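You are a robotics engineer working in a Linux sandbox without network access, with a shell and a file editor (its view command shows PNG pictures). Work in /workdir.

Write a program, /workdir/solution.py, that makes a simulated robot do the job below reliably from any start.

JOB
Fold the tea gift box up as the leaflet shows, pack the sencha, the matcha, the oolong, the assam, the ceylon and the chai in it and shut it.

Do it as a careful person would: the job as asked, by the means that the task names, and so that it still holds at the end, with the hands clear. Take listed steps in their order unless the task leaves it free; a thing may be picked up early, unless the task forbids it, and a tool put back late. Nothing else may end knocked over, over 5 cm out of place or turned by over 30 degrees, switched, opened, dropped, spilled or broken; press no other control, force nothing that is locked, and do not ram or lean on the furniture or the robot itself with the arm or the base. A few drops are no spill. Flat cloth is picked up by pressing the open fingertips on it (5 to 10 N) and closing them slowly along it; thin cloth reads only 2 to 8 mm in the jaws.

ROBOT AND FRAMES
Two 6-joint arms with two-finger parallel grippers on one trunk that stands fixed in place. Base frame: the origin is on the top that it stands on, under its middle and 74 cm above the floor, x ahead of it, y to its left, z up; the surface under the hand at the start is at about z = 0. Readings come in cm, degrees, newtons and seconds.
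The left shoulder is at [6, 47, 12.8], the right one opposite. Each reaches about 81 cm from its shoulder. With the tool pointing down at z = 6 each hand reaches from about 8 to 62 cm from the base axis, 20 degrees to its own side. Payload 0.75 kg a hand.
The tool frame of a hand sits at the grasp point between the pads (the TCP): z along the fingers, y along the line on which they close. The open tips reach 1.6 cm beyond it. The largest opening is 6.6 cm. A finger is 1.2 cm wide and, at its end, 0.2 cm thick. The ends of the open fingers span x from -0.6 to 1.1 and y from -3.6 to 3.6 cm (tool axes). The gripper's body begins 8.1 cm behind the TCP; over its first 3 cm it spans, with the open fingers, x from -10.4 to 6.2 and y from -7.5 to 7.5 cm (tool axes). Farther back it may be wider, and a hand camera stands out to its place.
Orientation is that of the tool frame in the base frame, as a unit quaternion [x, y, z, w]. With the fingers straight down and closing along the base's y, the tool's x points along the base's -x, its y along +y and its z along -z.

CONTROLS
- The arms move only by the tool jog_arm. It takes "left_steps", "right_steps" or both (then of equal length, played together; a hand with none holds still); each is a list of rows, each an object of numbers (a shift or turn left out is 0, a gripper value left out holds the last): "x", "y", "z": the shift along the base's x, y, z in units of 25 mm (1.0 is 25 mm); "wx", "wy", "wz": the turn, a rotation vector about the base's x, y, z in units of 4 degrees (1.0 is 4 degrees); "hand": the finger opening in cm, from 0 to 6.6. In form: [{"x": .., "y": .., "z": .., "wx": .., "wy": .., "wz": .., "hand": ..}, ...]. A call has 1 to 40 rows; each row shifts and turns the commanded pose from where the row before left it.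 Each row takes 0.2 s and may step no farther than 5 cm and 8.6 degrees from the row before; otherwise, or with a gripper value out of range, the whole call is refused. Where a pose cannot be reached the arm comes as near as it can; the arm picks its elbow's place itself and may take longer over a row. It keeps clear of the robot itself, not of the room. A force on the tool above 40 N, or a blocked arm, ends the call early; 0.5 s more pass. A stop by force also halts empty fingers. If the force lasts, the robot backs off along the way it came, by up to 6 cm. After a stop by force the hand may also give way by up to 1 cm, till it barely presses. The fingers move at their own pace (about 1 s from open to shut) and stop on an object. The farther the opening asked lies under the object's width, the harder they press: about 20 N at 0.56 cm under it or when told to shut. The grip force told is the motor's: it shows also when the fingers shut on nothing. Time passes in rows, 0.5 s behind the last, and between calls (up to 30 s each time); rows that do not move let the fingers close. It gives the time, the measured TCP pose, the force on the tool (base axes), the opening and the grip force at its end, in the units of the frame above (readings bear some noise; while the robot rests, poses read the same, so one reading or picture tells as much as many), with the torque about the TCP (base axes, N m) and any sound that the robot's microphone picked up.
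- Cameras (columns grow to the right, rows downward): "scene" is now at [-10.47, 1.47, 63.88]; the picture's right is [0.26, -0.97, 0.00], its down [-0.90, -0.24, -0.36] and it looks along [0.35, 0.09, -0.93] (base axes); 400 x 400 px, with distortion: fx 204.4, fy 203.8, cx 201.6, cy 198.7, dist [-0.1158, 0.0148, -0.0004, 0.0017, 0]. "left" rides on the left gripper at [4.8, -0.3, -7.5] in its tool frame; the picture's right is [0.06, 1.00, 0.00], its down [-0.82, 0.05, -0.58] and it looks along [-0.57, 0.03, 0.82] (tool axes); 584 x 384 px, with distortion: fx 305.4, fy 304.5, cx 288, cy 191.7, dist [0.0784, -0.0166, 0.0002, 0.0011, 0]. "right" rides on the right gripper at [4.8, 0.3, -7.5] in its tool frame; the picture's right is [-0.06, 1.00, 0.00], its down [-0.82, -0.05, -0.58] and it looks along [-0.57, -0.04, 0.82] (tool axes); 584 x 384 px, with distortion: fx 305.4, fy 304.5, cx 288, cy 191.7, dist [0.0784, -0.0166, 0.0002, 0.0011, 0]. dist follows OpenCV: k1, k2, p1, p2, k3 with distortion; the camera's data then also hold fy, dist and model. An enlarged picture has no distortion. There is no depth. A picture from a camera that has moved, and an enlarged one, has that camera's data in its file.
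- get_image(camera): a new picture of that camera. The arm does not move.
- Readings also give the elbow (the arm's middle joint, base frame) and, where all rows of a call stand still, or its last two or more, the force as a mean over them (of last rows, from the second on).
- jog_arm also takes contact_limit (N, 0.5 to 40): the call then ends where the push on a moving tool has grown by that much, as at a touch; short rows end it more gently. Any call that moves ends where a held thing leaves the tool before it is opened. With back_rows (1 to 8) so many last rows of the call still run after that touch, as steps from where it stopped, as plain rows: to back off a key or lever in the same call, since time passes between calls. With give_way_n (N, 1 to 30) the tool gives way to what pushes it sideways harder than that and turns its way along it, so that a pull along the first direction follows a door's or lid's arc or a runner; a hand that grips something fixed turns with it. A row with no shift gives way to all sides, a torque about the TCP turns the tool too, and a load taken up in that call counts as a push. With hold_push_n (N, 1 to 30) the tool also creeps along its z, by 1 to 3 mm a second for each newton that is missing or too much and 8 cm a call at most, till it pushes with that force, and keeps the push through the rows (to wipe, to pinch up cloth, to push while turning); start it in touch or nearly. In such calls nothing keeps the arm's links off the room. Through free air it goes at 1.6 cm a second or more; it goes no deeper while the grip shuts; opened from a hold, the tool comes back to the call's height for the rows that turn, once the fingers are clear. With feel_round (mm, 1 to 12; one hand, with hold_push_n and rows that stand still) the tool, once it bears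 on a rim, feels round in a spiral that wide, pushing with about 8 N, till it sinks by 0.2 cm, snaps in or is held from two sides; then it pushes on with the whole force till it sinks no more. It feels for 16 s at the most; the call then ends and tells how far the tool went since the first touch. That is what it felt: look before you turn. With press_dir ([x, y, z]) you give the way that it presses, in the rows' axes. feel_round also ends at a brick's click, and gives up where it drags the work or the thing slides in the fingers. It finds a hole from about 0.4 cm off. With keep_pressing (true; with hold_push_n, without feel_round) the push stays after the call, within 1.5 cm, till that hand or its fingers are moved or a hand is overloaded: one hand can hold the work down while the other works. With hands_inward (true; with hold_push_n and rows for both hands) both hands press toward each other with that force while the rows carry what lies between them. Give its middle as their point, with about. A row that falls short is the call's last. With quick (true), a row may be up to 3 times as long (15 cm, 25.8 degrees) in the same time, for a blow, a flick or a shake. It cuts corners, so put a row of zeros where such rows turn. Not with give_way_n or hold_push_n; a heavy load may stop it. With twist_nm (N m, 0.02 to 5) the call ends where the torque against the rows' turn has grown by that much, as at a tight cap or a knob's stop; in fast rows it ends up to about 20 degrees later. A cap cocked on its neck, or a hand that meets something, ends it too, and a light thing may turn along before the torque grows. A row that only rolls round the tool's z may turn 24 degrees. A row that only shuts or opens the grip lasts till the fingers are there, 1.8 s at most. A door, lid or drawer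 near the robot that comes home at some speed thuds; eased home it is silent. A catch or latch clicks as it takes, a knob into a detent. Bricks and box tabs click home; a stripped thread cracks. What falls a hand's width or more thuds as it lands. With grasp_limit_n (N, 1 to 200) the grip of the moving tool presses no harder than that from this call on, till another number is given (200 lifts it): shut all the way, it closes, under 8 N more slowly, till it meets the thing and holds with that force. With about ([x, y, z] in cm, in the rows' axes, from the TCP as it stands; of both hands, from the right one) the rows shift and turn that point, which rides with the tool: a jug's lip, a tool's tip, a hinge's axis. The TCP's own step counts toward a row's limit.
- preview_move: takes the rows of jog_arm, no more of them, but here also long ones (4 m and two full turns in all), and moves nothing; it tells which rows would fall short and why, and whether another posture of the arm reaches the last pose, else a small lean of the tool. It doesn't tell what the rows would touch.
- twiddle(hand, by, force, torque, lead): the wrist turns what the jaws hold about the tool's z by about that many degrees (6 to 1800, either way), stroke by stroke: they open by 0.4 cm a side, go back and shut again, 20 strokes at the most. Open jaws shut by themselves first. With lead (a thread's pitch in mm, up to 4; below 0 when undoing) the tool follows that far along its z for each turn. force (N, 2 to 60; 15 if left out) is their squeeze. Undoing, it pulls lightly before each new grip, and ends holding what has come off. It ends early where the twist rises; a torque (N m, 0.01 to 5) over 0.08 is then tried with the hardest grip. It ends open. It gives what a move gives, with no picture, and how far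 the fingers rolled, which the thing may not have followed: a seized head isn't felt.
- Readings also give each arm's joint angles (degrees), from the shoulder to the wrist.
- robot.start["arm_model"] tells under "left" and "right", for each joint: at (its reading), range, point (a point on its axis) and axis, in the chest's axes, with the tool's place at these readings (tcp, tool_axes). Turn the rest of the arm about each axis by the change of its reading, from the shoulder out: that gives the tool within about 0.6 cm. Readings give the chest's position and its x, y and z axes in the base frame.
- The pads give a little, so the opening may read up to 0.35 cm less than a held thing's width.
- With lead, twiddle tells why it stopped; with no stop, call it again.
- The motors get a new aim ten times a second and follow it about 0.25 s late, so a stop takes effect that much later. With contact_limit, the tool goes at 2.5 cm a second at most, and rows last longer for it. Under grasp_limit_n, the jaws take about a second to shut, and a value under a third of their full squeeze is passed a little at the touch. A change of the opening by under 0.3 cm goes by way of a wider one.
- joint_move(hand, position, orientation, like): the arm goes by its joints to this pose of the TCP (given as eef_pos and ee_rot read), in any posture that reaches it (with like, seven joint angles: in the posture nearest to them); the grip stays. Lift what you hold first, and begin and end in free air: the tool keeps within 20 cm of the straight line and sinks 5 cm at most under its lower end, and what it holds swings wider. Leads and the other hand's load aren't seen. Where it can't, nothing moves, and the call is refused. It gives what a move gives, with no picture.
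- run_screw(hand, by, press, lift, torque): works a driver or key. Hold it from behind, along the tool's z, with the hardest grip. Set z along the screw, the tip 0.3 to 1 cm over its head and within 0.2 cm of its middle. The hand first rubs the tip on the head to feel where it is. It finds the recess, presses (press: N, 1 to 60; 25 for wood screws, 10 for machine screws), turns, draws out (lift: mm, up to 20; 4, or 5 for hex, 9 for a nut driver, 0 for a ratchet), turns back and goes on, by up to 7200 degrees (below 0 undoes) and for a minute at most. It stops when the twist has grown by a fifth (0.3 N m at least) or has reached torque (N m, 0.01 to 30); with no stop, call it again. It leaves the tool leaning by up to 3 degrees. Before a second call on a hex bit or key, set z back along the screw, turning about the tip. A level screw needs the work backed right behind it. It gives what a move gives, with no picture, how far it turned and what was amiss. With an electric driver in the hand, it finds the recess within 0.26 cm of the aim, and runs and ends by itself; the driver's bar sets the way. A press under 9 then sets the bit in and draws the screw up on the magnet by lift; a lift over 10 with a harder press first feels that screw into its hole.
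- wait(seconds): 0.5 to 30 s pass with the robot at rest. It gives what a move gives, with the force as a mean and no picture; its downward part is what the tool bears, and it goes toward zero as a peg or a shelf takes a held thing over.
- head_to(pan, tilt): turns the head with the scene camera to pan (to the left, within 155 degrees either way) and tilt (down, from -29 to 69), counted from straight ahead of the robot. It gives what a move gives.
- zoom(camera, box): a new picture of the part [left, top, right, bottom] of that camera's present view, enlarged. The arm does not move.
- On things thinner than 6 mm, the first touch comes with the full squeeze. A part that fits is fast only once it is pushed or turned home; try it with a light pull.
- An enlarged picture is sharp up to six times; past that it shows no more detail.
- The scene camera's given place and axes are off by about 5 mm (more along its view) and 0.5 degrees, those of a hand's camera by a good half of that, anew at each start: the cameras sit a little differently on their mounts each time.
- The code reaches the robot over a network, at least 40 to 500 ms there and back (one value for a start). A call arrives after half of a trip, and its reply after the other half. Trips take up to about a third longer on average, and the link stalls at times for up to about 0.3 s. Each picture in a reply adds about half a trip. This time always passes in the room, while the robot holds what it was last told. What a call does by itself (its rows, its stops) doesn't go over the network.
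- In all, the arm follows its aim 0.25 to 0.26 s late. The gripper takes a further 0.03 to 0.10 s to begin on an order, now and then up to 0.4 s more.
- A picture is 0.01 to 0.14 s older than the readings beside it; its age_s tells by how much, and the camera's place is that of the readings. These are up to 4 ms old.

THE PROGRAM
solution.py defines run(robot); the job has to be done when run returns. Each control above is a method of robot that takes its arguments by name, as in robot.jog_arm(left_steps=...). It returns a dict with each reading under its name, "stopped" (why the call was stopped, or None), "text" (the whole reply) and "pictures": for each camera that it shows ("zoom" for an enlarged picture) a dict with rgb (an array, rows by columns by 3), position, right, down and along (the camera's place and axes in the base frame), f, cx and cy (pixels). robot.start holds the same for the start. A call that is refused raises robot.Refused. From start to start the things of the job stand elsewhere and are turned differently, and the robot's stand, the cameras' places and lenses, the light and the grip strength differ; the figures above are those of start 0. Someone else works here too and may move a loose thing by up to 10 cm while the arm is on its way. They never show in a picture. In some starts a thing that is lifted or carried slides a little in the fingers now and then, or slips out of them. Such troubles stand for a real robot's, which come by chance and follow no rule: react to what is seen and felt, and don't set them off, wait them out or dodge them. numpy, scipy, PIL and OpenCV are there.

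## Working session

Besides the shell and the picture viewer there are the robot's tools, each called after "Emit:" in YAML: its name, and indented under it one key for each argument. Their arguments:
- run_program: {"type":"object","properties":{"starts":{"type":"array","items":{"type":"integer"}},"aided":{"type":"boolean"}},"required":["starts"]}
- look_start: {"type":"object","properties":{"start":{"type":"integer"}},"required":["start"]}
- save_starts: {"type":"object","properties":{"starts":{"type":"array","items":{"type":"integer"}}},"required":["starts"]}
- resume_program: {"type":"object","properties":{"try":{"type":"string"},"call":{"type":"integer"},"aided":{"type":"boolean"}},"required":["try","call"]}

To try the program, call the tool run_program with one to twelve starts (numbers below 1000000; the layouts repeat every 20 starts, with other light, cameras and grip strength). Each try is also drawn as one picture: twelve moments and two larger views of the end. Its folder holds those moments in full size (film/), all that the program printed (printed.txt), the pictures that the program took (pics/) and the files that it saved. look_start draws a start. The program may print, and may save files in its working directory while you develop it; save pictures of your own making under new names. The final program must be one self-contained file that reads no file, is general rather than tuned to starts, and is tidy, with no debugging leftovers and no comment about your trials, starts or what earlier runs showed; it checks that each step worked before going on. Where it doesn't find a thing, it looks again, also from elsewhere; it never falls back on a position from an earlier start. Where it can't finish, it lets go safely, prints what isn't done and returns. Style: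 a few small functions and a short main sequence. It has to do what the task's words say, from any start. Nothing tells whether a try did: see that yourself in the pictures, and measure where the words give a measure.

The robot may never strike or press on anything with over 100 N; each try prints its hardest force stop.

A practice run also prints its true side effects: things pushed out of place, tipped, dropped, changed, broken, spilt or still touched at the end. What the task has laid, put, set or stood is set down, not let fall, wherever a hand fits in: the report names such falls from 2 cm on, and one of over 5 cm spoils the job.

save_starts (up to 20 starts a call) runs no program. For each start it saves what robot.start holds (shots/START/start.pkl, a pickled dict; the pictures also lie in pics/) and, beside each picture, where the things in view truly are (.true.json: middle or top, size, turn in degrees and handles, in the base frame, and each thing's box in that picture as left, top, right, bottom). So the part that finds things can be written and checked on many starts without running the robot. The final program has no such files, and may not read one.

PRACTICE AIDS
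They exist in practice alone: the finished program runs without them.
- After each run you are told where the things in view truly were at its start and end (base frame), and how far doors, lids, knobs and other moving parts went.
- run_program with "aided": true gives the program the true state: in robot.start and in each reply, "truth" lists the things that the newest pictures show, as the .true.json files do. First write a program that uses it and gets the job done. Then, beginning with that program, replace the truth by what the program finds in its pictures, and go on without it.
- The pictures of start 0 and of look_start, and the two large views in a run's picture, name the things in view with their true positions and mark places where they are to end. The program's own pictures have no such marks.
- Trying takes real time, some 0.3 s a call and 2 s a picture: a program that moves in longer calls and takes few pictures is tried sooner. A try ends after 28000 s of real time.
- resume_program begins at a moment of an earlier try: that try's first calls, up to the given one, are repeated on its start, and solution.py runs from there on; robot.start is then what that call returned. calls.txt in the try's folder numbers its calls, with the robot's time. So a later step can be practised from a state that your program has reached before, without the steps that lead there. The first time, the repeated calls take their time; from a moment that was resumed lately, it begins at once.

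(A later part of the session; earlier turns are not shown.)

```bash
cd /workdir; cat job.py
```

```text
# ---------------------------------------------------------------- handling the card

OTHER = {"left": "right", "right": "left"}
FORK = 3.2  # the jaws' opening when one finger goes under the card
ANY = (-90, 180)


def arc(start, end, gap=10):
    return np.linspace(start, end, int(np.ceil(abs(end - start) / gap)) + 1)


def aside(st, hand):
    """The way of a hand to its waiting place, where it hides nothing."""
    return st.over(hand, st.finger(hand, np.array([24, 5 + 29 * SIDE[hand], 12]), 15, 30))


def park(st):
    st.move({hand: aside(st, hand) for hand in SIDE})


def let_go(st, hand, at=None, back=4.5, opening=2.6):
    at = st.arms[hand].goal if at is None else at
    return [Leg(at, width=opening)] * 3 + [Leg(pose(-back * at[:3, 2]) @ at, step=2)]


def back_off(st, first):
    """Takes the hands off the card, one after the other, wherever they are."""
    for hand in (first, OTHER[first]):
        with suppress(Failure):
            st.move({hand: let_go(st, hand, back=7.5, opening=np.clip(st.arms[hand].width + 2, FORK, OPEN))})
    park(st)
    for hand in SIDE:
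        st.renew_aim(hand)


def attempt(st, step, hand, panels, mishaps=()):
    """Tries a step and looks how these panels stand then: as meant, or as in one of the mishaps."""
    try:
        step(st, hand)
        st.look(panels, mishaps)
    except Failure:
        back_off(st, hand)
        st.look(panels, mishaps)


def repeat(st, step, hand, wanted, mishaps=()):
    """Does a step till these panels stand within their wanted angles."""
    for _ in range(3):
        attempt(st, step, hand, wanted, mishaps)
        if all(low <= st.box[panel] <= high for panel, (low, high) in wanted.items()):
            return
    raise Failure(f"the {next(iter(wanted))} panel won't fold")


def hold_down(st, hand, x, y, stance=(25, 35, -12), ways=None, force=20):
    """Pins the card to the table with the shut fingers, while the other hand goes its way.

    The stance (tilt, swing and twist) keeps the hand clear of the other one and of the walls."""
    arm = st.arms[hand]
    down = st.finger(hand, st.spot(hand, x, y, CARD), *stance)
    if arm.push.any() and np.linalg.norm(between(arm.goal, down)[:3]) < 1.5:
        return st.move(ways or {})
    way = st.over(hand, pose(1.2 * UP) @ down, width=0) + [Leg(down, step=0.6), Leg(down, -0.55 * force * UP)]
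    st.move({hand: way, **(ways or {})})
    missing = force - arm.force[2]
    if missing > 4:
        st.move({hand: [Leg(down, arm.push - 0.6 * missing * UP)]})


def fork(st, hand, point, tilt=45, swing=32):
    """The pose of a leaning hand with its lower fingertip at the point."""
    return st.finger(hand, point, tilt, swing, offset=np.copysign(FORK / 2, tilt))


def behind(at, frame, depth):
    """Sets the shut fingers against the back of a panel whose edge they pass by that depth."""
    hull = [(x + slope * d, y * (0.2 + 0.42 * d), TIP[2] - d)
            for x, slope in ((-0.1, -0.32), (0.88, 0.17)) for y in (1, -1) for d in (0, depth)]
    return pose(-carry(np.linalg.inv(frame) @ at, hull)[:, 2].max() * frame[:3, 2]) @ at


def grip_pose(st, hand, panel, spot, inward, twist=45, **angles):
    """The pose of a hand whose fingers point `inward` over a panel's edge and end at the spot (both in the flat blank).

    Of its two ways round, it is the one nearer to that twist."""
    frame = st.frame(panel, **angles)
    jaws = turn(UP, st.box["yaw"] - SIDE[hand] * twist)[:, 1]
    return hand_pose(carry(frame, (*spot, CARD / 2)), frame[:3, :3] @ (*inward, 0), frame[:3, 2] * np.sign(frame[:3, 2] @ jaws))


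def pinch(st, hand, grip, ways=None, opening=3.6):
    way = st.over(hand, pose(-4 * grip[:3, 2]) @ grip, width=opening) + [Leg(grip, step=1.2)]
    st.move({hand: way, **(ways or {})}, free=True)
    st.move({hand: [Leg(grip, width=0)] * 3})


def pinch_side(st, hand, x=0):
    """Takes hold of a standing side from above, while the other hand goes aside."""
    grip = grip_pose(st, hand, f"{hand} side", (x, SIDE[hand] * 10.5), (-0.1 * x, -SIDE[hand]))
    pinch(st, hand, grip, {OTHER[hand]: aside(st, OTHER[hand])})


def bending(st, hand, panel, stages):
    """The way of a hand that holds a panel and takes it through these stages, each a set of creases' angles."""
    held = np.linalg.inv(st.frame(panel)) @ st.arms[hand].goal
    return [Leg(st.frame(panel, **angles) @ held, step=1) for angles in stages]


def swung(st, hand, point, axis, angle):
    """The way of a hand that swings what it holds about a line, given in the box's axes."""
    line = carry(st.frame(), point), st.frame()[:3, :3] @ axis
    return [Leg(turn_about(*line, a) @ st.arms[hand].goal, step=1.5) for a in arc(0, angle, 6)]


def slip_under(st, hand, under, lift, width=FORK):
    """The other hand lifts the card along the way `lift`, and lowers it again once this finger is under it."""
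    other = OTHER[hand]
    before = pose(-4 * under[:3, 2] * (1, 1, 0.4)) @ under
    st.move({other: lift, hand: st.over(hand, before, 7, width)})
    st.settle(hand, 0.25)
    st.move({hand: [Leg(under, step=0.8)]})
    st.move({other: lift[::-1]})


def fold_over(st, hand, panel, spot, most, force=0, swing=32, tilts=(45, 25, 20), first=None):
    """The finger at this spot under a panel presses it over that far and holds it; it springs back by a good third.

    With `first` (an x and a swing) the finger starts elsewhere, and slides to the spot once the panel is up."""
    way, last = [], (spot[0], swing)
    for angle in arc(max(12, st.box[panel] - 5), most):
        x, swing = (np.interp(angle, (50, 85), ends) for ends in zip(first or last, last))
        frame = st.frame(panel, **{panel: angle})
        at = fork(st, hand, carry(frame, (x, SIDE[hand] * spot[1], -0.25)), np.interp(angle, (45, 100, 160), tilts), swing)
        way.append(Leg(at, step=0.7, width=FORK))
    st.move({hand: way + [Leg(at, force * frame[:3, 2])] * 14})
    st.move({hand: [Leg(pose(-at[:3, 2] * (7, 7, 4.8)) @ at, step=1.2)]})


# ---------------------------------------------------------------- the sides and their ears


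def get_ready(st):
    """Finds the blank, and learns from it how the cameras and the arms truly stand."""
    st.box.update(find_blank(st.overview))
    st.move({hand: [Leg(st.finger(hand, st.spot(hand, -3, 18, 14), 10, 15))] for hand in SIDE}, free=True)
    loose, spread = {"x": 0.7, "y": 0.7, "yaw": 2.0}, np.diag([0.01, 0.01, 0.8, 0.01, 0.01, 0.01]) ** 2
    st.box, st.scene_shift, _, _ = fit_box(st.scene_view(box_corners(st.box)), st.box, loose, spread)
    st.flat = st.frame()
    for x, y, z, tilt, swing, twist in ((-6, 11, 10, 10, 15, 15), (-4, 11, 6, 15, 40, 75), (-3, 11, 5, 35, 30, 20)):
        st.move({hand: [Leg(st.finger(hand, st.spot(hand, x, y, z), tilt, swing, twist))] for hand in SIDE}, free=True)
        for hand in SIDE:
            st.calibrate(hand)


def pin_floor(st, hand, ways=None):
    hold_down(st, hand, 3.5, 3, (25, 15, 20), ways, 27)


def beside_ear(st, hand):
    return fork(st, hand, st.spot(hand, 11.8, 13.8, 1.5), swing=45)


def lift_ear(st, hand):
    """Bends a back ear off the table by the friction of a fingertip that pushes on its edge."""
    s, side, ear = SIDE[hand], f"{hand} side", f"{hand} back ear"
    edge, out = np.array([10.5, s * 11.86, 0]), unit([1, s * 1.85, 0])

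    def at(point):
        return st.finger(hand, point, 20, 28.4, offset=OPEN / 2)

    floor = st.frame()
    pin_floor(st, OTHER[hand], {hand: st.over(hand, at(carry(floor, edge + 0.5 * out + UP)), width=OPEN)})
    st.calibrate(hand)
    st.move({hand: [Leg(at(carry(floor, edge + 0.45 * out - 0.1 * UP)), step=0.3)]})
    edge[2] = np.clip(st.arms[hand].tip(s * OPEN / 2)[2] - 0.07, -0.1, 0.3)  # just on the table: pressed on it, it jams
    st.move({hand: [*(Leg(at(carry(floor, edge + 0.45 * out + z * UP)), step=0.3) for z in (0.6, 0.05)),
                    Leg(at(carry(floor, edge - 0.1 * out)), -floor[:3, :3] @ out * 8, 0.3)]})
    touch = carry(np.linalg.inv(floor), st.arms[hand].tip(s * OPEN / 2))
    frames = [st.frame(ear, **{side: a, ear: b}) for a, b in ((0, 0), (6, 16), (7, 30), (7, 42))]
    force = 23 if st.box[ear] < 3 else 12
    st.move({hand: [Leg(at(carry(f, touch + 0.2 * UP) - 0.2 * UP), -force * f[:3, :3] @ out, 0.25) for f in frames]})
    st.move({hand: [Leg(pose(floor[:3, :3] @ out * 1.5) @ st.arms[hand].goal, step=0.5),
                    Leg(beside_ear(st, hand), width=FORK)]}, free=True)
    st.box[ear] = 15


def wedge_side(st, hand):
    """Slides a fingertip under a raised ear to the side's corner, and bends the side up from there."""
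    if st.box[f"{hand} back ear"] < 6:
        repeat(st, lift_ear, hand, {f"{hand} back ear": (6, 60)})
    pin_floor(st, OTHER[hand], {hand: st.over(hand, beside_ear(st, hand), width=FORK)})
    st.calibrate(hand)
    path = ((10.9, 12.9, 0.1), (9.4, 11.6, 0.05), (5.8, 11.5, 0.1))
    st.move({hand: [Leg(fork(st, hand, st.spot(hand, *point), swing=45), step=0.5) for point in path]})
    fold_over(st, hand, f"{hand} side", (1.5, 11.45), 95, first=(5.3, 45))
    st.box[f"{hand} side"] = 45


def straighten_ear(st, hand):
    ear, side = f"{hand} back ear", f"{hand} side"
    pin_floor(st, OTHER[hand])
    pinch(st, hand, grip_pose(st, hand, ear, (9.2, SIDE[hand] * 10.7), (0, -SIDE[hand]), 0))
    way = bending(st, hand, ear, [{side: a, ear: b} for a, b in ((70, 5), (86, 0), *[(86, -22)] * 4, (70, 0))])
    st.move({hand: way + let_go(st, hand, way[-1].pose)})
    st.box[ear] = 0


def fold_side(st, hand):
    """Gets a finger under a side that is off the table, and presses it over on the floor."""
    side = f"{hand} side"
    pin_floor(st, OTHER[hand])
    st.look([side])
    _, y, z = carry(np.linalg.inv(st.frame()) @ st.frame(side), (0, SIDE[hand] * 12.5, 0))
    y, z = abs(y), max(z - 1.1, 0.55)
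    outside = fork(st, hand, st.spot(hand, 1, y + 1.8, z))
    st.move({hand: st.over(hand, pose(2 * UP) @ outside, 5, FORK) + [Leg(outside, step=1.5)]}, free=True)
    st.settle(hand, 0.2)
    st.move({hand: [Leg(fork(st, hand, st.spot(hand, 1, y - 0.4, z)), step=0.7)]})
    fold_over(st, hand, side, (1, 11.55), 151, 6)
    st.move({hand: aside(st, hand)})
    st.box.update({side: 82, f"{hand} front ear": -7, f"{hand} back ear": -7})


def shift_box(st, hand, back):
    """Slides the box, by the side that the hand holds, clear of the trunk and that far back from the leaflet."""
    def drawn_back(frame):
        flap = carry(np.linalg.inv(st.flat) @ frame, [(27, 6, 0), (27, -6, 0)])[:, 0].max()
        return pose((27 - back - flap, 0, 0)) @ frame

    y, yaw = 16.2, -15
    held = np.linalg.inv(st.frame()) @ st.arms[hand].goal
    frames = [drawn_back(st.frame(y=st.box["y"] + t * (y - st.box["y"]), yaw=st.box["yaw"] + t * (yaw - st.box["yaw"])))
              for t in (0, 0.5, 1)]
    st.move({hand: [Leg(frame @ held, step=1.2) for frame in frames]})
    st.box.update(x=frames[-1][0, 3], y=y, yaw=yaw)


def seesaw(st, hand):
    """Pins a flat side to the table while the other hand swings the floor up, so that it stands up a little after."""
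    other = OTHER[hand]
    pinch_side(st, other)
    shift_box(st, other, 1.7)
    st.look()
    hold_down(st, hand, 0, 9.8, (37, 35, -12))
    way = swung(st, other, (0, SIDE[hand] * 8.15, CARD / 2), (SIDE[other], 0, 0), 46)
    st.move({other: way + way[-1:] * 6})
    st.move({hand: [Leg(pose(UP * 1.2) @ st.arms[hand].goal), Leg(fork(st, hand, st.spot(hand, 4.5, 15, 3.5)), width=FORK)]})
    st.move({other: way[::-1]})
    st.box[f"{hand} side"] = 19
    st.look([f"{hand} side"])
    shift_box(st, other, 1.4)
    st.move({other: let_go(st, other)})


def fold_front_ear(st, hand):
    """Pinches a front ear from above and twists it in, well past the square."""
    ear, side = f"{hand} front ear", f"{hand} side"
    hold_down(st, OTHER[hand], 14, 5.2)
    st.look([side, ear])
    st.move({hand: st.over(hand, st.finger(hand, st.spot(hand, -8, 8.3, 7.5), 10, 90, 179))}, free=True)
    st.box[side] = min(st.box[side] + 8, 88)
    pinch(st, hand, grip_pose(st, hand, ear, (-9.2, SIDE[hand] * 10.7), (-0.17, -SIDE[hand]), 180 - st.box[ear]))
    way = bending(st, hand, ear, [{side: 88, ear: a} for a in (*arc(st.box[ear], 150, 14), *[150] * 8, *arc(150, 92, 14))])
    st.move({hand: way + let_go(st, hand, way[-1].pose)})
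    st.move({hand: aside(st, hand)})
    st.box.update({side: 80, ear: 83})


def sweep_back_ear(st, hand):
    """Pushes a back ear round till it lies against its side; it springs back to the square."""
    ear = f"{hand} back ear"
    frames = [st.frame(ear, **{ear: angle}) for angle in arc(-50, 176, 12)]
    way = [Leg(behind(st.finger(hand, carry(f, (9.4, SIDE[hand] * 10.6, 0)), 12, 30), f, 1.8), step=0.9) for f in frames]
    hold_down(st, OTHER[hand], -3, 2.6, (24, 15, 10), {hand: st.over(hand, pose(3 * UP) @ way[0].pose, width=0)})
    st.settle(hand, 0.2)
    st.move({hand: way + way[-1:] * 8 + way[:-5:-1] + [Leg(pose(4.5 * UP) @ way[-4].pose, step=1.5)]})
    park(st)
    st.box[ear] = 94


# ---------------------------------------------------------------- the front wall


def raise_front(st, hand):
    """Raises the front wall, and creases the rim above it by a twist of the pinched inner wall."""
    other = OTHER[hand]
    pinch_side(st, other)
    lift = [Leg(pose(st.frame()[:3, :3] @ (0, SIDE[hand] * z ** 2 / 30, z)) @ st.arms[other].goal, step=1.2)
            for z in (0, 1.2, 2.4, 3.6)]
    slip_under(st, hand, fork(st, hand, st.spot(hand, -15.2, 1.5, 0.4), -45, 90), lift)
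    st.move({other: let_go(st, other)})
    hold_down(st, other, 8.5, 4)
    way = []
    for angle in arc(10, 90):
        point = carry(st.frame("front", front=angle), (np.interp(angle, (60, 90), (-14.8, -13)), SIDE[hand] * 0.8, -0.1))
        way.append(Leg(fork(st, hand, point, np.interp(angle, (45, 90), (-45, -8)), 90), step=0.8))
    st.move({hand: way})
    grips = [pose(slack * UP) @ grip_pose(st, hand, "rim", (-11.25, SIDE[hand] * 0.8), (1, 0), 90, front=a, rim=b)
             for a, b, slack in ((88, 0, 0), (92, 28, 0.1), (75, 40, 0.3), (55, 56, 0.3), (30, 82, 0.3), (45, 50, 0.3))]
    st.move({hand: [Leg(pose(st.frame()[:3, 0] * 1.2) @ grips[0], step=0.8), Leg(grips[0], step=0.4, width=0)] + [Leg(grips[0])] * 3})
    way = [Leg(grip, step=0.6) for grip in grips]
    st.move({hand: way[:-1] + way[-2:-1] * 8 + way[-1:] + let_go(st, hand, grips[-1], 7.5)})
    st.move({hand: aside(st, hand)})
    st.box.update(front=43, rim=37)


def across_wall(st, hand, x, z, tilt, lean=20, offset=0.0):
    """The pose of a hand whose jaws lie across the front wall; it leans along the wall toward its own side."""
    tip = st.spot(hand, x, 4.4, z)
    return turn_about(tip, st.frame()[:3, 0], -SIDE[hand] * lean) @ st.finger(hand, tip, tilt, 90, offset=offset)


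def astride(st, hand, front, roll, height=None):
    """The hand with one fingertip on the inner wall as it rolls over, the other at that height on the front wall."""
    frame = np.linalg.inv(st.frame()) @ st.frame("inner", front=front, rim=min(roll, 96), inner=max(roll - 96, 0))
< truncated lines 318-440 >
...h or np.linalg.norm(span), np.sign(span @ floor[:, 0])
    jaws = sense * unit(span)
    at = hand_pose(tip, np.cross(floor[:, 1], jaws) - 0.4 * s * floor[:, 1], s * jaws, -sense * s * width / 2)
    return Leg(at, floor @ push, 0.7, width)


def over_flap(st, hand, lid, flap, width=None):
    """A hand astride the lid's front edge, with its outer fingertip on the flap."""
    frame = np.linalg.inv(st.frame()) @ st.frame("flap", back=90, lid=lid, flap=flap)
    return on_lid(st, hand, lid, LID_FRONT, carry(frame, (25.8, 0, 0))[::2], width)


def bring_lid_over(st, hand):
    """Pushes the lid over till its wings are in, while the other hand pins the front wall."""
    other = OTHER[hand]
    stages = [(back, 0) for back in arc(26, 90)] + [(90, lid) for lid in arc(0, 56)]
    beside, under = (pushing_lid(st, hand, y, [(17, 0)])[0] for y in (10, 6.8))
    pin = st.finger(other, st.spot(other, -5.8, 3.5, 5.13), 42, -80, 10)
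    st.move({other: st.over(other, pose(1.2 * UP) @ pin, width=0), hand: st.over(hand, beside.pose, width=0)}, free=True)
    st.settle(hand, 0.25)
    st.settle(other)
    st.move({other: [Leg(pin, step=0.6), Leg(pin, -12 * UP)]})
    st.move({hand: [under] + pushing_lid(st, hand, 6, stages)})


def back_the_box(st, hand):
    """Goes astride the lid's hinge, with one fingertip on the lid and the other behind the back wall."""
    arm, other = st.arms[hand], OTHER[hand]
    way = [on_lid(st, hand, 56, LID_REAR, (8.1, 5.4), width) for width in np.linspace(0.1, 5.9, 9)]
    if st.box["back"] < 75 or st.box["lid"] < 40:
        bring_lid_over(st, hand)
    else:
        way = st.over(hand, pose(2 * UP) @ way[-1].pose, 10, 5.9) + way[-1:]
    st.move({hand: way + [on_lid(st, hand, 58, LID_REAR, (6.6, 3.2), 5.9)]})
    if PEEKS: st.scene_view(box_corners(st.box|{"back":90,"lid":0})); trace(st, 'astride')
    if np.linalg.norm(arm.tip() - carry(arm.goal, TIP)) > 2.0:
        raise Failure("the lid catches on a wall")
    st.move({other: [Leg(pose(-6.5 * st.arms[other].goal[:3, 2]) @ st.arms[other].goal, step=1.5)]})


def tuck_flap(st, hand):
    """Squeezes the flap under the lid and leads its edge in; where that lands on the front wall, it squeezes farther."""
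    arm = st.arms[hand]
    st.move({hand: st.over(hand, over_flap(st, hand, 48, 60, 6).pose, 13.7, 6)}, free=True)
    st.settle(hand, 0.2)
    st.move({hand: [over_flap(st, hand, lid, 60, 6) for lid in (56, 65)]})
    if PEEKS: st.scene_view(box_corners(st.box|{"back":90,"lid":0})); trace(st, 'before flap')
    wide, narrow = (over_flap(st, hand, 65, angle).width for angle in (50, 130))
    st.move({hand: [over_flap(st, hand, 65, np.interp(width, (narrow, wide), (130, 50)), width)
                    for width in np.linspace(5.6, narrow, 8)]}, free=True)
    for give in (0.2, 0.45, 0.45):
        st.box["x"] += give
        squeezed = over_flap(st, hand, 65, 130, narrow)
        st.move({hand: [squeezed]}, free=True)
        st.settle(hand, 0.2)
        if PEEKS: st.scene_view(box_corners(st.box|{"back":90,"lid":0})); trace(st, 'squeezed')
        st.move({hand: [over_flap(st, hand, 73, 130, narrow), on_lid(st, hand, 78, LID_FRONT, (-5.0, 5.3), narrow)]})
        if PEEKS: st.scene_view(box_corners(st.box|{"back":90,"lid":0})); trace(st, 'lowered')
        if arm.tip()[2] - carry(arm.goal, TIP)[2] < 0.6:
            return
        st.move({hand: [squeezed]})
    raise Failure("the flap lands on the front wall")


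def shut_lid(st, hand):
    """While the other hand backs the box, this one tucks the flap in and presses the lid home."""
    other = OTHER[hand]
    back_the_box(st, other)
    tuck_flap(st, hand)
    way = [on_lid(st, hand, lid, LID_FRONT, (-8, z), width)
           for lid, z, width in ((82, 4.3, st.arms[hand].width), (83, 5.2, 3.5), (84, 5.5, 4.3), (85, 5.5, 5.2))]
    home = on_lid(st, hand, 91.5, LID_FRONT, (-8, 4.7), 5.2, (0, 0, -3))
    st.move({hand: way + [home._replace(step=0.3)] * 14}, most=25)
    if PEEKS: st.scene_view(box_corners(st.box|{"back":90,"lid":0})); trace(st, 'pressed')
    st.move({other: [Leg(pose(4 * UP + st.frame()[:3, 0]) @ st.arms[other].goal, step=1)]})
    st.move({hand: [Leg(pose(4 * UP) @ home.pose, step=0.7)]})
    park(st)
    st.box.update(back=88, lid=93, flap=85)


def lid_from_the_side(st, hand):
    """The lid's angle as seen from beside the box, where a gap under it would show."""
    st.move({hand: st.over(hand, st.finger(hand, st.spot(hand, 0, 15.5, 4), 30, 0, 90), 8, OPEN)}, free=True)
    _, _, seen = fit_folds(st.hand_view(hand), {**st.box, "back": 88, "lid": 92}, ["lid"])
    park(st)
    if PEEKS: log("   side look", seen["lid"])
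    return seen["lid"]


def press_lid(st, hand):
    down = st.finger(hand, st.spot(hand, -3.3, 0, 4.5), 15, 35)
    st.move({hand: st.over(hand, pose(3 * UP) @ down, 9, 0)}, free=True)
    st.move({hand: [Leg(down, -4 * UP, 0.3)] * 16 + [Leg(pose(4 * UP) @ down, step=0.7)]}, most=25)
    park(st)


# ---------------------------------------------------------------- packing

PLACES = [(x, y) for y in (4.35, 0, -4.35) for x in (-2.05, 2.4)]
WALLS = [(x, y, 0) for x in np.linspace(-6, 6.3, 13) for y in (8.15, -8.15)] + [
    (x, y, 0) for x in (-6, 6.3) for y in np.linspace(-8, 8, 17)]


def survey(st):
    """Looks where the box and the tins are; for a tin that doesn't show, it looks with the hands' cameras too."""
    park(st)
    st.look(["back"])
    middle, reach = np.array([15, 8, 0]), 32
    view = st.scene_view(middle + reach * np.array([[-0.6, -1, 0], [-0.6, 1, 0], [0.6, -1, 0], [0.6, 1, 0]]))
    tins = name_tins(find_discs(view, middle, reach)[:14], LID_TINTS)
    for hand, x, y in (("left", 15, 29), ("right", 14, -15), ("left", 11, 12)):
        missing = [name for name in LID_TINTS if name not in tins]
        if missing:
            st.move({hand: st.over(hand, st.finger(hand, np.array([x, y, 14]), 0, 0, 0), width=OPEN)}, free=True)
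            discs = find_discs(st.hand_view(hand), (x + 9, y), 16)
            tins |= name_tins([disc for disc in discs if room(disc[1][None], tins.values()) > 1], missing)
            park(st)
    return tins


def is_packed(st, foot):
    """Whether a tin stands in the box, clear of where the lid's wings and flap come down."""
    x, y, _ = carry(np.linalg.inv(st.frame()), foot)
    return -3.2 < x < 3.7 and abs(y) < 5.05


def room(points, others):
    """How far each point is from the nearest of the other tins."""
    return np.min([np.full(len(points), 9.0)] + [np.linalg.norm(points[:, :2] - foot[:2], axis=1) - TIN_WIDTH / 2 for foot in others], 0)


def off_walls(st, points):
    return np.linalg.norm(points[:, None, :2] - carry(st.frame(), WALLS)[:, :2], axis=2).min(1)


def free_place(st, hand, others):
    """Where the next tin is to stand, and the hand's stance that keeps its fingers off the loose back ears.

    It is the free place nearest to the hand's side, or a little off that if neighbours crowd it."""
    places = np.array([(x, SIDE[hand] * y, CARD) for x, y in PLACES])
    place = places[np.argmax(np.minimum(room(carry(st.frame(), places), others), 1))]
    shifts = np.array([(x, y, 0) for x in np.linspace(-0.6, 0.6, 7) for y in np.linspace(-0.6, 0.6, 7)])
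    spots = carry(st.frame(), np.clip(place + shifts, (-2.3, -4.5, 0), (2.7, 4.5, 1)))
    merit = np.minimum(room(spots, others), 2.5) - 0.3 * np.linalg.norm(shifts, axis=1)
    return spots[merit.argmax()], (135 if place[0] > 0 and SIDE[hand] * place[1] > 0 else 45, 0)


def open_spot(st, hand, foot, others):
    """A free spot on the table near a tin, far enough from the arm's foot and from the trunk for an upright hand."""
    shifts = np.array([(x, y, 0) for x in range(11) for y in range(-10, 11)])
    spots = foot + shifts
    off_arm, off_mast = (np.linalg.norm(spots[:, :2] - middle, axis=1) for middle in (st.arms[hand].points[0, :2], 0))
    clear = np.min([room(spots, others), off_walls(st, spots) - 3, off_arm - 15, off_mast - 10], 0)
    return spots[(np.minimum(clear, 3) - 0.1 * np.linalg.norm(shifts, axis=1)).argmax()]


def over_tin(st, hand, foot, stance):
    """The pose of the hand at a tin that stands on that point. The stance is its twist and its tilt about the jaws' line."""
    twist, tilt = stance
    return st.finger(hand, foot + 0.65 * UP, tilt, twist + 90, twist)


def roomy_grip(st, hand, foot, others):
    """The stance and the opening that keep the fingers best clear of the tin's neighbours and of the walls.

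    The hand tilts only where it can't reach the tin upright."""
    def merit(choice):
        twist, opening = choice
        corners = [(x, s * (opening / 2 + 0.6), 0) for x in (-0.5, 1.1) for s in (1, -1)]
        fingers = carry(over_tin(st, hand, foot, (twist, 0)), corners)
        return min(*room(fingers, others), *off_walls(st, fingers) - 0.9, (opening - TIN_WIDTH) / 2) - abs(twist - 45) / 1000

    def in_reach(stance, margin):
        shifts = [(0, 0, 6), *margin * np.array([(1, 1, 0), (-1, 1, 0), (-1, -1, 0), (1, -1, 0)])]
        return st.can_reach(hand, [pose(shift) @ over_tin(st, hand, foot, stance) for shift in shifts])

    choices = [max(((twist, opening) for opening in (4.6, 5.1, 5.6)), key=merit) for twist in range(-30, 121, 15)]
    leeways = (0, 1.2), (0, 0.5), (27, 0.5), (-35, 0.5), (27, 0.2), (27, 0), (-35, 0)
    for (tilt, margin), (twist, opening) in product(leeways, sorted(choices, key=merit, reverse=True)):
        if in_reach((twist, tilt), margin):
            return (twist, tilt), opening
    raise Failure("the tin is out of reach")


def off_trunk(at):
    """A pose moved ahead to where the hand can turn freely."""
    return pose((max(0, 11 - at[0, 3]), 0, 0)) @ at


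def holds_tin(arm):
    return abs(arm.width + 0.15 - TIN_WIDTH) < 0.45


def pick_tin(st, hand, foot, others):
    """Takes hold of the tin that the hand's camera finds near that point. Gives where it stood, and the hand's stance."""
    stance, opening = roomy_grip(st, hand, foot, others)
    grip = over_tin(st, hand, foot, stance)
    way = st.over(hand, off_trunk(pose(7 * UP) @ grip), 8, opening) + [Leg(pose(z * UP) @ grip) for z in (7, 3)]
    st.move({hand: way}, free=True)
    near = [seen for roundness, seen, _ in find_discs(st.hand_view(hand), foot, 5, foot[2] + TIN_HEIGHT)
            if roundness > 0.35 and np.linalg.norm(seen - foot) < 1.8]
    if not near:
        raise Failure("the tin is gone")
    grip = over_tin(st, hand, near[0], stance)
    st.move({hand: [Leg(grip, step=1.2)]}, free=True)
    st.move({hand: [Leg(grip, width=0)] * 3})
    if not holds_tin(st.arms[hand]):
        raise Failure("the tin isn't in the jaws")
    return near[0], stance


def set_tin_down(st, hand, place, stance):
    """Carries the tin over the wall and lowers it; where it meets a neighbour, it tries a little beside."""
    arm = st.arms[hand]
    lifted = pose((6.3 - arm.tip()[2] + 0.65) * UP) @ arm.goal
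    st.move({hand: [Leg(lifted, step=2), Leg(off_trunk(lifted))]}, free=True, laden=True)
    st.move({hand: st.over(hand, pose(6 * UP) @ over_tin(st, hand, place, stance), 0)}, free=True, laden=True)
    for shift in ((0, 0, 0), (0, 0.5, 0), (0, -0.5, 0), (0.5, 0, 0), (-0.5, 0, 0)):
        down = over_tin(st, hand, place + shift, stance)
        st.move({hand: [Leg(pose(2.7 * UP) @ down, step=1.2)]}, free=True, laden=True)
        st.settle(hand, 0.2)
        st.move({hand: [Leg(pose(0.6 * UP) @ down, step=1), Leg(down, -3 * UP, 0.3)]}, laden=True)
        if arm.tool[2, 3] - down[2, 3] < 1.15:
            return st.move({hand: let_go(st, hand, back=6, opening=TIN_WIDTH + 0.6)})
        st.move({hand: [Leg(pose(2.7 * UP) @ arm.goal, step=1.2)]}, laden=True)
    raise Failure("the tin finds no room")


def move_tin(st, foot, others):
    """Takes a tin into the box, or failing that back to where it stood. Tells whether it was set down in the box.

    A tilted hand doesn't fit into the box, so it only sets its tin out in the open."""
    hand = "left" if foot[1] > 3 else "right"
    with suppress(Failure):
        origin, stance = pick_tin(st, hand, foot, others)
        upright = not stance[1]
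        with suppress(Failure):
            set_tin_down(st, hand, *(free_place(st, hand, others) if upright else (open_spot(st, hand, foot, others), stance)))
            return upright
        if holds_tin(st.arms[hand]):
            set_tin_down(st, hand, origin, stance)
    back_off(st, hand)
    return False


def pack_tin(st, name, tins):
    """Packs a tin, and takes it up again till it is set down well. Gives where the tins are after that."""
    for _ in range(6):
        set_down = name in tins and move_tin(st, tins[name], [foot for other, foot in tins.items() if other != name])
        tins = survey(st)
        if set_down and name in tins and is_packed(st, tins[name]):
            return tins
    raise Failure(f"the {name} can't be packed")


# ---------------------------------------------------------------- the job


def fold_sides(st):
    ears = {hand: {f"{hand} front ear": ANY, f"{hand} back ear": ANY} for hand in SIDE}
    repeat(st, wedge_side, "left", {"left side": (20, 100), "left back ear": ANY})
    repeat(st, straighten_ear, "left", {"left back ear": (-25, 10), "left side": ANY})
    repeat(st, fold_side, "left", {"left side": (72, 110), **ears["left"]})
    repeat(st, seesaw, "right", {"right side": (12, 100)})
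    repeat(st, fold_side, "right", {"right side": (72, 110), **ears["right"]})


def fold_front(st):
    for hand in ("right", "left"):
        repeat(st, fold_front_ear, hand, {f"{hand} front ear": (70, 110), f"{hand} side": ANY})
    repeat(st, raise_front, "left", {"front": (25, 95), "rim": ANY})
    repeat(st, roll_front, "left", {"front": (80, 100)},
           [{"front": 45, "rim": 45, "inner": inner} for inner in (0, 45, 90)])


def fold_back(st):
    for hand in ("right", "left"):
        repeat(st, sweep_back_ear, hand, {f"{hand} back ear": (85, 115)})
    repeat(st, raise_back, "right", {"back": (18, 90), "lid": ANY})
    repeat(st, fold_flap, "left", {"flap": (50, 95), "back": ANY})
    for hand in ("right", "left"):
        repeat(st, fold_wing, hand, {f"{hand} wing": (85, 110), "back": ANY})


def pack_tins(st):
    tins = survey(st)
    for _ in range(3):
        for name in LID_TINTS:
            if name not in tins or not is_packed(st, tins[name]):
                tins = pack_tin(st, name, tins)


def shut_box(st):
    mishaps = [{"back": back, "lid": lid, "flap": flap}
               for back, lid, flap in ((88, 93, 85), (86, 78, 89), (84, 48, 65), (45, 48, 65), (15, 0, 65))]
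    for _ in range(5):
        attempt(st, press_lid if st.box["lid"] > 84 else shut_lid, "left", ["lid", "back"], mishaps)
        if st.box["lid"] > 70:
            st.box["lid"] = lid_from_the_side(st, "left")
        if st.box["lid"] > 91.5:
            return
    raise Failure("the lid won't stay down")
```

```bash
cd /workdir; cat dbg.py tins.py find.py; cat summ.py sec.py mk.sh
```

```text
def draw(view,state,shift=np.eye(4),col=(255,0,0),im=None,k=1):
    if im is None: im=cv2.resize((255*(view.rgb/255.)**.7).astype(np.uint8),None,fx=k,fy=k,interpolation=cv2.INTER_CUBIC)
    place=shift@view.place
    at,n=edge_pixels(view,state,place,*visible_edges(state,place[:3,3]))
    for p in at: cv2.circle(im,tuple(np.rint((p+.5)*k-.5).astype(int)),1 if k>1 else 0,col,-1)
    return im
def true_state(truth,state=None):
    s=dict(state or {n:0. for n in NAMES[1:]})
    M={'front wall':'front','wall top':'rim','inner wall':'inner','back wall':'back','lid flap':'flap','left lid wing':'left wing','right lid wing':'right wing'}
    for t in truth or []:
        if t['name']=='tea gift box': s.update(x=t['centre'][0],y=t['centre'][1],yaw=t['yaw']+90)
        elif 'now' in t: n=t['name'][13:]; s[M.get(n,n)]=t['now']
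    return s
import pickle
np.set_printoptions(precision=2,suppress=True,linewidth=200)
def fm(v,n=2): return ','.join(f'{x:.{n}f}' for x in v)
def log(*a):
    with open('log.txt','a') as f: print(*a,file=f)
SHORT={'left side':'LS','right side':'RS','left front ear':'LFE','right front ear':'RFE','left back ear':'LBE','right back ear':'RBE','left wing':'LW','right wing':'RW'}
def brief(s,old=None): return ' '.join(f'{SHORT.get(k,k)}={v:.1f}' if k in('x','y') else f'{SHORT.get(k,k)}={v:.0f}' for k,v in s.items() if abs(v-(old or {}).get(k,0))>(.12 if k in('x','y') else 1.4 if k!='yaw' else .6))
class Spy:
    """wraps robot: counts calls, keeps truth"""
    def __init__(s,robot): s.robot=robot; s.start=robot.start; s.n=0; s.Refused=robot.Refused; s.true=true_state(robot.start.get('truth')); s.last=robot.start; s.seen={}; s.told={}; s.views=[]; s.things={}
    def __getattr__(s,name):
        def call(**kw):
            s.n+=1; r=getattr(s.robot,name)(**kw)
            if name=='preview_move': return r
            s.last={**s.last,**r}
            s.true=true_state(r.get('truth'),s.true); s.seen={k:v for k,v in true_state(r.get('truth'),{'_':0}).items() if k!='_'}
            s.things.update({t['name']:t for t in r.get('truth') or []})
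            extra=[l for l in r['text'].split('\n') if l and not l.startswith(('time_s','left','right','chest','head','stopped','stops so','taken')) and 'times; it has' not in l]
            if 'short' in r['text'] or 'near' in r['text']: log('  TEXT',[l for l in r['text'].split('\n') if 'short' in l or 'near' in l])
            pass
            if r.get('stopped'): log('  STOP',r['stopped'][:150])
            if extra and name not in('zoom',): log('  ',str(extra)[:200])
            return r
        return call
    def news(s):
        t=brief(s.seen,s.told); 
        for k in s.seen:
            if brief({k:s.seen[k]},s.told): s.told[k]=s.seen[k]
        return t
def trace(st,label='',hands=('left','right')):
    F=np.linalg.inv(st.frame()) if 'x' in st.box else np.eye(4); out=[]
    for h in hands:
        a=st.arms[h]; out.append(f"{h[0]} {fm(carry(F,a.tip()),1)} e {fm(F[:3,:3]@(a.tip()-carry(a.goal,TIP)),1)} F {fm(F[:3,:3]@a.force,0)}"+(f" w{a.width:.1f}" if .05<a.width<6.5 else ''))
    log(f"#{st.robot.n} {st.robot.last.get('time_s',0):.0f}s {label}",' | '.join(out),'|',st.robot.news())
SNAPS={}
def snap(st):
    SNAPS[st.robot.n]=pickle.dumps(({k:v for k,v in st.__dict__.items() if k not in('robot','arms','overview') and not callable(v)},{h:a.__dict__ for h,a in st.arms.items()},st.robot.true,{k:v for k,v in st.overview.__dict__.items() if k in('place','lens','dist')}))
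TRUST=False
PEEKS=True
FINE=0
PEEK=None
def fine(n,p=None):
    global FINE,PEEK; FINE=n; PEEK=p
def peek(st,p):
    if isinstance(p,str): return st.hand_view(p)
    st.scene_view(carry(st.frame(),np.array(p[:3])+p[3]*np.array([[1,1,0],[-1,-1,0],[1,-1,0],[-1,1,0]])))
def begin(robot):
    robot=Spy(robot)
    if STATE is None or robot.start['time_s']<5:
        st=Station(robot)
    else:
        import base64
        d,arms,true,ov=pickle.loads(base64.b64decode(STATE[1])); robot.n=STATE[0]; robot.true=true
        st=Station.__new__(Station); st.clicks=0; st.__dict__.update(d); st.robot=robot; st.arms={}
        st.overview=View.__new__(View); st.overview.__dict__.update(ov,light=np.zeros((400,400)))
        for h,a in arms.items(): st.arms[h]=Arm.__new__(Arm); st.arms[h].__dict__.update(a)
    mv,cal,look,sv,hv=st.move,st.calibrate,st.look,st.scene_view,st.hand_view
    def move(ways,*a,**k):
        if FINE and len(ways)==1 and len(list(ways.values())[0])>1 and 'FAKE' not in globals():
            (h,way),=ways.items(); groups=[]
            for leg in way:
                if groups and leg is groups[-1][-1]: groups[-1].append(leg)
                else: groups.append([leg])
            groups=[sum(groups[i:i+FINE],[]) for i in range(0,len(groups),FINE)]
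            for g in groups:
                try: r=mv({h:g},*a,**(k if g is groups[-1] else {x:v for x,v in k.items() if x!='free'}))
                finally:
                    if PEEK: peek(st,PEEK)
                    trace(st,'.'); snap(st)
                if r: break
            return r
        try: return mv(ways,*a,**k)
        finally: trace(st,'',list(ways)); snap(st)
    def calibrate(h):
        r=cal(h); log(f'#{robot.n} cal {h}',r[0],'shift',fm(r[1],1),'stray',fm(r[2],1)); snap(st); return r
    def truth():
        t=dict(robot.true)
        if hasattr(st,'offset'):
            for k,d in st.offset.items(): t[k]+=d
        return t
    def keep(v,kind):
        if robot.true.get('x') and not hasattr(st,'offset') and not np.allclose(st.scene_shift,np.eye(4)): st.offset={k:st.box[k]-robot.true[k] for k in('x','y','yaw')}
        robot.views.append(dict(n=robot.n,kind=kind,rgb=v.rgb,place=v.place,lens=v.lens,dist=v.dist,box=dict(st.box),true=truth(),seen=list(robot.seen),things=dict(robot.things),tools={h:(a.tool,a.width) for h,a in st.arms.items()})); return v
    def look2(*a,**k):
        before=dict(st.box); r=look(*a,**k); t=truth(); asked=list(a[0]) if a else []
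        if 'x' in t and 'FAKE' not in globals():
            robot.views[-1].update(asked=asked,fit=dict(st.box))
            off={k:st.box[k]-t[k] for k in robot.seen}
            bad=max(abs(off.get('x',0)),abs(off.get('y',0)),abs(off.get('yaw',0))/5.5,*[abs(off.get(k,0))/20 for k in asked])>.45
            log(f'#{robot.n} look{" BAD" if bad else ""} q{r:.2f}',robot.news(),'| off',brief({k:v for k,v in off.items() if k in asked+['x','y','yaw']}),'| unseen',brief({k:st.box[k] for k in asked if k not in robot.seen}))
            if TRUST: st.box.update({k:t[k] for k in robot.seen if bad or k not in('x','y','yaw')})
        else: log(f'#{robot.n} look',r,brief(st.box))
        snap(st); return r
    st.move,st.calibrate,st.look=move,calibrate,look2
    st.scene_view=lambda p:keep(sv(p),'scene'); st.hand_view=lambda h:keep(hv(h),h)
    return st
def logged(f):
    def g(st,*a):
        tag=f.__name__+' '+' '.join(x for x in a if isinstance(x,str)); log(f'== {tag} #{st.robot.n}')
        try: return f(st,*a)
        except Failure as e: log(f'!! {tag}: {e}'); raise
    g.__name__=f.__name__; return g
for _n in 'lift_ear wedge_side straighten_ear fold_side seesaw fold_front_ear sweep_back_ear raise_front roll_front lock_front raise_back fold_flap fold_wing shut_lid lid_from_the_side press_lid pack_tin pick_tin set_tin_down back_off'.split(): globals()[_n]=logged(globals()[_n])
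_survey=survey
def survey(st):
    tins=_survey(st)
    if 'FAKE' in globals(): return fake.survey(st)
    T={k:np.array([*(np.array(st.robot.things[k]['centre'][:2])+[st.offset['x'],st.offset['y']]),0]) for k in LID_TINTS if k in st.robot.things} if hasattr(st,'offset') else {}
    bad=[k for k in T if k not in tins or np.linalg.norm(tins[k][:2]-T[k][:2])>1.2]
    log(f'#{st.robot.n} survey','BAD '+' '.join(bad) if bad else '',' '.join(f"{k[:2]}({fm(carry(np.linalg.inv(st.frame()),v)[:2],1)})" for k,v in (T or tins).items()))
    if TRUST: tins.update({k:T[k] for k in bad})
    return tins
def run(robot):
    st=begin(robot)
    try: main(st); log('DONE')
    except Failure as e: log('FAILURE',e)
    finally: pickle.dump(SNAPS,open('snaps.pkl','wb')); pickle.dump(st.robot.views,open('views.pkl','wb'))
STATE=None


# ---------------------------------------------------------------- seeing the tins

TIN_WIDTH, TIN_HEIGHT = 3.8, 1.9
LID_TINTS = {"sencha": (-0.6, -0.4), "matcha": (-0.06, 0.1), "oolong": (1.1, -0.25),
             "assam": (0.32, -0.3), "ceylon": (-0.45, 0.6), "chai": (0.4, 0.55)}  # log red/green and blue/green


def find_discs(view, middle, reach, height=TIN_HEIGHT):
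    """Level discs of a tin's size at that height, the roundest first: roundness (to 1), foot, tint against the table."""
    cell = 0.12
    steps = np.arange(-reach, reach, cell)
    grid = np.stack(np.meshgrid(middle[0] + steps, middle[1] + steps, [height], indexing="ij"), -1)[:, :, 0]
    plan = cv2.remap(view.rgb, view.pixels(grid).astype(np.float32), None, cv2.INTER_LINEAR, borderMode=cv2.BORDER_REPLICATE)
    plan = np.log(cv2.GaussianBlur(plan.astype(np.float32), (0, 0), 0.7) + 4)
    rises = np.gradient(plan, axis=0) + 1j * np.gradient(plan, axis=1)
    edges = (rises ** 2).sum(-1) / ((np.abs(rises) ** 2).sum(-1) + 0.006)  # doubled angles: either way round
    steps = np.arange(-20, 21) * cell
    around = steps[:, None] + 1j * steps
    arcs = []
    for angle in np.arange(8) * np.pi / 4:
        ring = np.exp(-0.5 * ((np.abs(around) - 1.8) / 0.13) ** 2) * (np.abs(np.angle(around / np.exp(1j * angle))) < np.pi / 8)
        ring = ring / ring.sum() * np.exp(2j * np.angle(around))
        arcs.append(sum(cv2.filter2D(part(edges), -1, part(ring), borderType=cv2.BORDER_CONSTANT) for part in (np.real, np.imag)))
    score = np.sort(arcs, 0)[1:6].mean(0)
    tints = plan[..., ::2] - plan[..., 1:2]
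    table = np.median(tints[plan[..., 1] > np.median(plan[..., 1])], 0)
    lid = np.argwhere(np.abs(around) < 1.45) - 20
    discs = []
    for peak in np.argwhere((score == cv2.dilate(score, np.ones((25, 25)))) & (score > 0.2)):
        cells = tuple(np.clip(peak + lid, 0, len(plan) - 1).T)
        unlettered = plan[cells].sum(1) <= np.median(plan[cells].sum(1))
        discs.append((score[tuple(peak)], grid[tuple(peak)] - TIN_HEIGHT * UP, tints[cells][unlettered].mean(0) - table))
    return sorted(discs, key=lambda disc: -disc[0])


def name_tins(discs, names):
    """The feet of those of the named tins that are among the discs."""
    misfit = np.array([[0.5 * np.linalg.norm(tint - LID_TINTS[name]) - roundness for roundness, _, tint in discs]
                       + [-0.3] * len(names) for name in names])
    return {name: discs[k][1] for name, k in zip(names, linear_sum_assignment(misfit)[1]) if k < len(discs)}


def find_blank(view):
    """Roughly where the flat blank lies: its outline is slid and turned over a plan of the table."""
    cell, span = 0.5, 60
    grid = np.stack(np.meshgrid(np.arange(-30, 80, cell), np.arange(-60, 60, cell), [CARD], indexing="ij"), -1)[:, :, 0]
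    plan = sample(np.clip(view.light, 0.4, 1.1), view.pixels(grid)).astype(np.float32)
    rises = np.gradient(cv2.GaussianBlur(plan, (0, 0), 1.2))
    best = []
    for yaw in range(-45, 46, 3):
        axes = turn(UP, yaw)[:2, :2]
        rows, columns = (np.rint(EDGE_POINT @ axes.T / cell).astype(int) + span).T
        score = 0
        for rise, out in zip(rises, (EDGE_OUT @ axes.T).T):
            outline = np.zeros((2 * span + 1, 2 * span + 1), np.float32)
            np.add.at(outline, (rows, columns), -out)
            score = score + cv2.filter2D(np.clip(rise, -0.04, 0.04), -1, outline, borderType=cv2.BORDER_CONSTANT)
        best.append((score.max(), yaw, *grid[np.unravel_index(score.argmax(), score.shape)][:2]))
    _, yaw, x, y = max(best)
    return {"x": x, "y": y, "yaw": yaw}

"""summ.py RUN [from-step]: per start, the steps with the truth after them"""
import sys,glob,re
for d in sorted(glob.glob(f'/workdir/runs/{int(sys.argv[1]):03d}_*')):
    print('##',d.split('/')[-1]); out=[]; state={}
    AB={'lift_ear':'lift','wedge_side':'wedge','straighten_ear':'str','fold_side':'side','fold_front_ear':'fear','sweep_back_ear':'bear','raise_front':'raise','roll_front':'roll','lock_front':'lock','raise_back':'back','fold_flap':'flap','fold_wing':'wing','shut_lid':'shut','lid_from_the_side':'peek','pack_tin':'tin'}
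    for l in open(d+'/log.txt'):
        l=l.rstrip()
        if l.startswith('=='):
            w=l.split()
            if w[1] in('pick_tin','set_tin_down'): continue
            out.append(' ['+AB.get(w[1],w[1])+(' '+w[2][:2] if w[1]=='pack_tin' else '')+w[-1]+']')
        elif l.startswith('!!'): out.append('!'+l.split(':')[1][:22])
        elif 'STOP' in l and 'left the tool' not in l: out.append('STOP')
        elif ' look BAD' in l or 'survey BAD' in l: out.append('BAD'+l.split()[0])
        elif l.startswith(('FAILURE','DONE')): out.append(l)
    print(' '.join(out))
"""sec.py RUN STARTS step [nth] : prints the log section(s) of a step"""
import sys,glob,re
run,starts,step=int(sys.argv[1]),sys.argv[2].split(','),sys.argv[3]; nth=sys.argv[4].split(',') if len(sys.argv)>4 else None
for s in starts:
  for d in sorted(glob.glob(f'/workdir/runs/{run:03d}_start{s}')):
    print('##',d.split('/')[-1]); on=False; k=0
    for l in open(d+'/log.txt'):
        if l.startswith('=='):
            on=bool(re.search(step,l)); k+=on; on=on and (nth is None or str(k) in nth)
        if on and ' cal ' not in l: print(re.sub(r'\s+\| off\s+\| unseen\s*$','',re.sub(r' \d+s ',' ',l.rstrip()).replace(' | unseen',' |u')).rstrip(' |u')[:190])
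#!/bin/bash
# mk.sh [-r RUN CALL] 'python statements for main(st)' : build a dev solution.py (optionally with a resumed state)
cd /workdir
if [ "$1" = "-r" ]; then R=$2; C=$3; shift 3; fi
cat base.py vis.py see.py find.py tins.py arm.py job.py dbg.py > solution.py
if [ -f "$1" ]; then cat "$1" >> solution.py; else printf 'def main(st):\n    %s\n' "$1" >> solution.py; fi
if [ -n "$R" ]; then python3 - <<PY >> solution.py
import pickle,base64,glob
d=pickle.load(open(sorted(glob.glob('/workdir/runs/$R*/snaps.pkl'),key=len)[0],'rb'))
print('STATE=',repr(($C,base64.b64encode(d[$C]).decode())))
PY
fi
python3 -m py_compile solution.py
```

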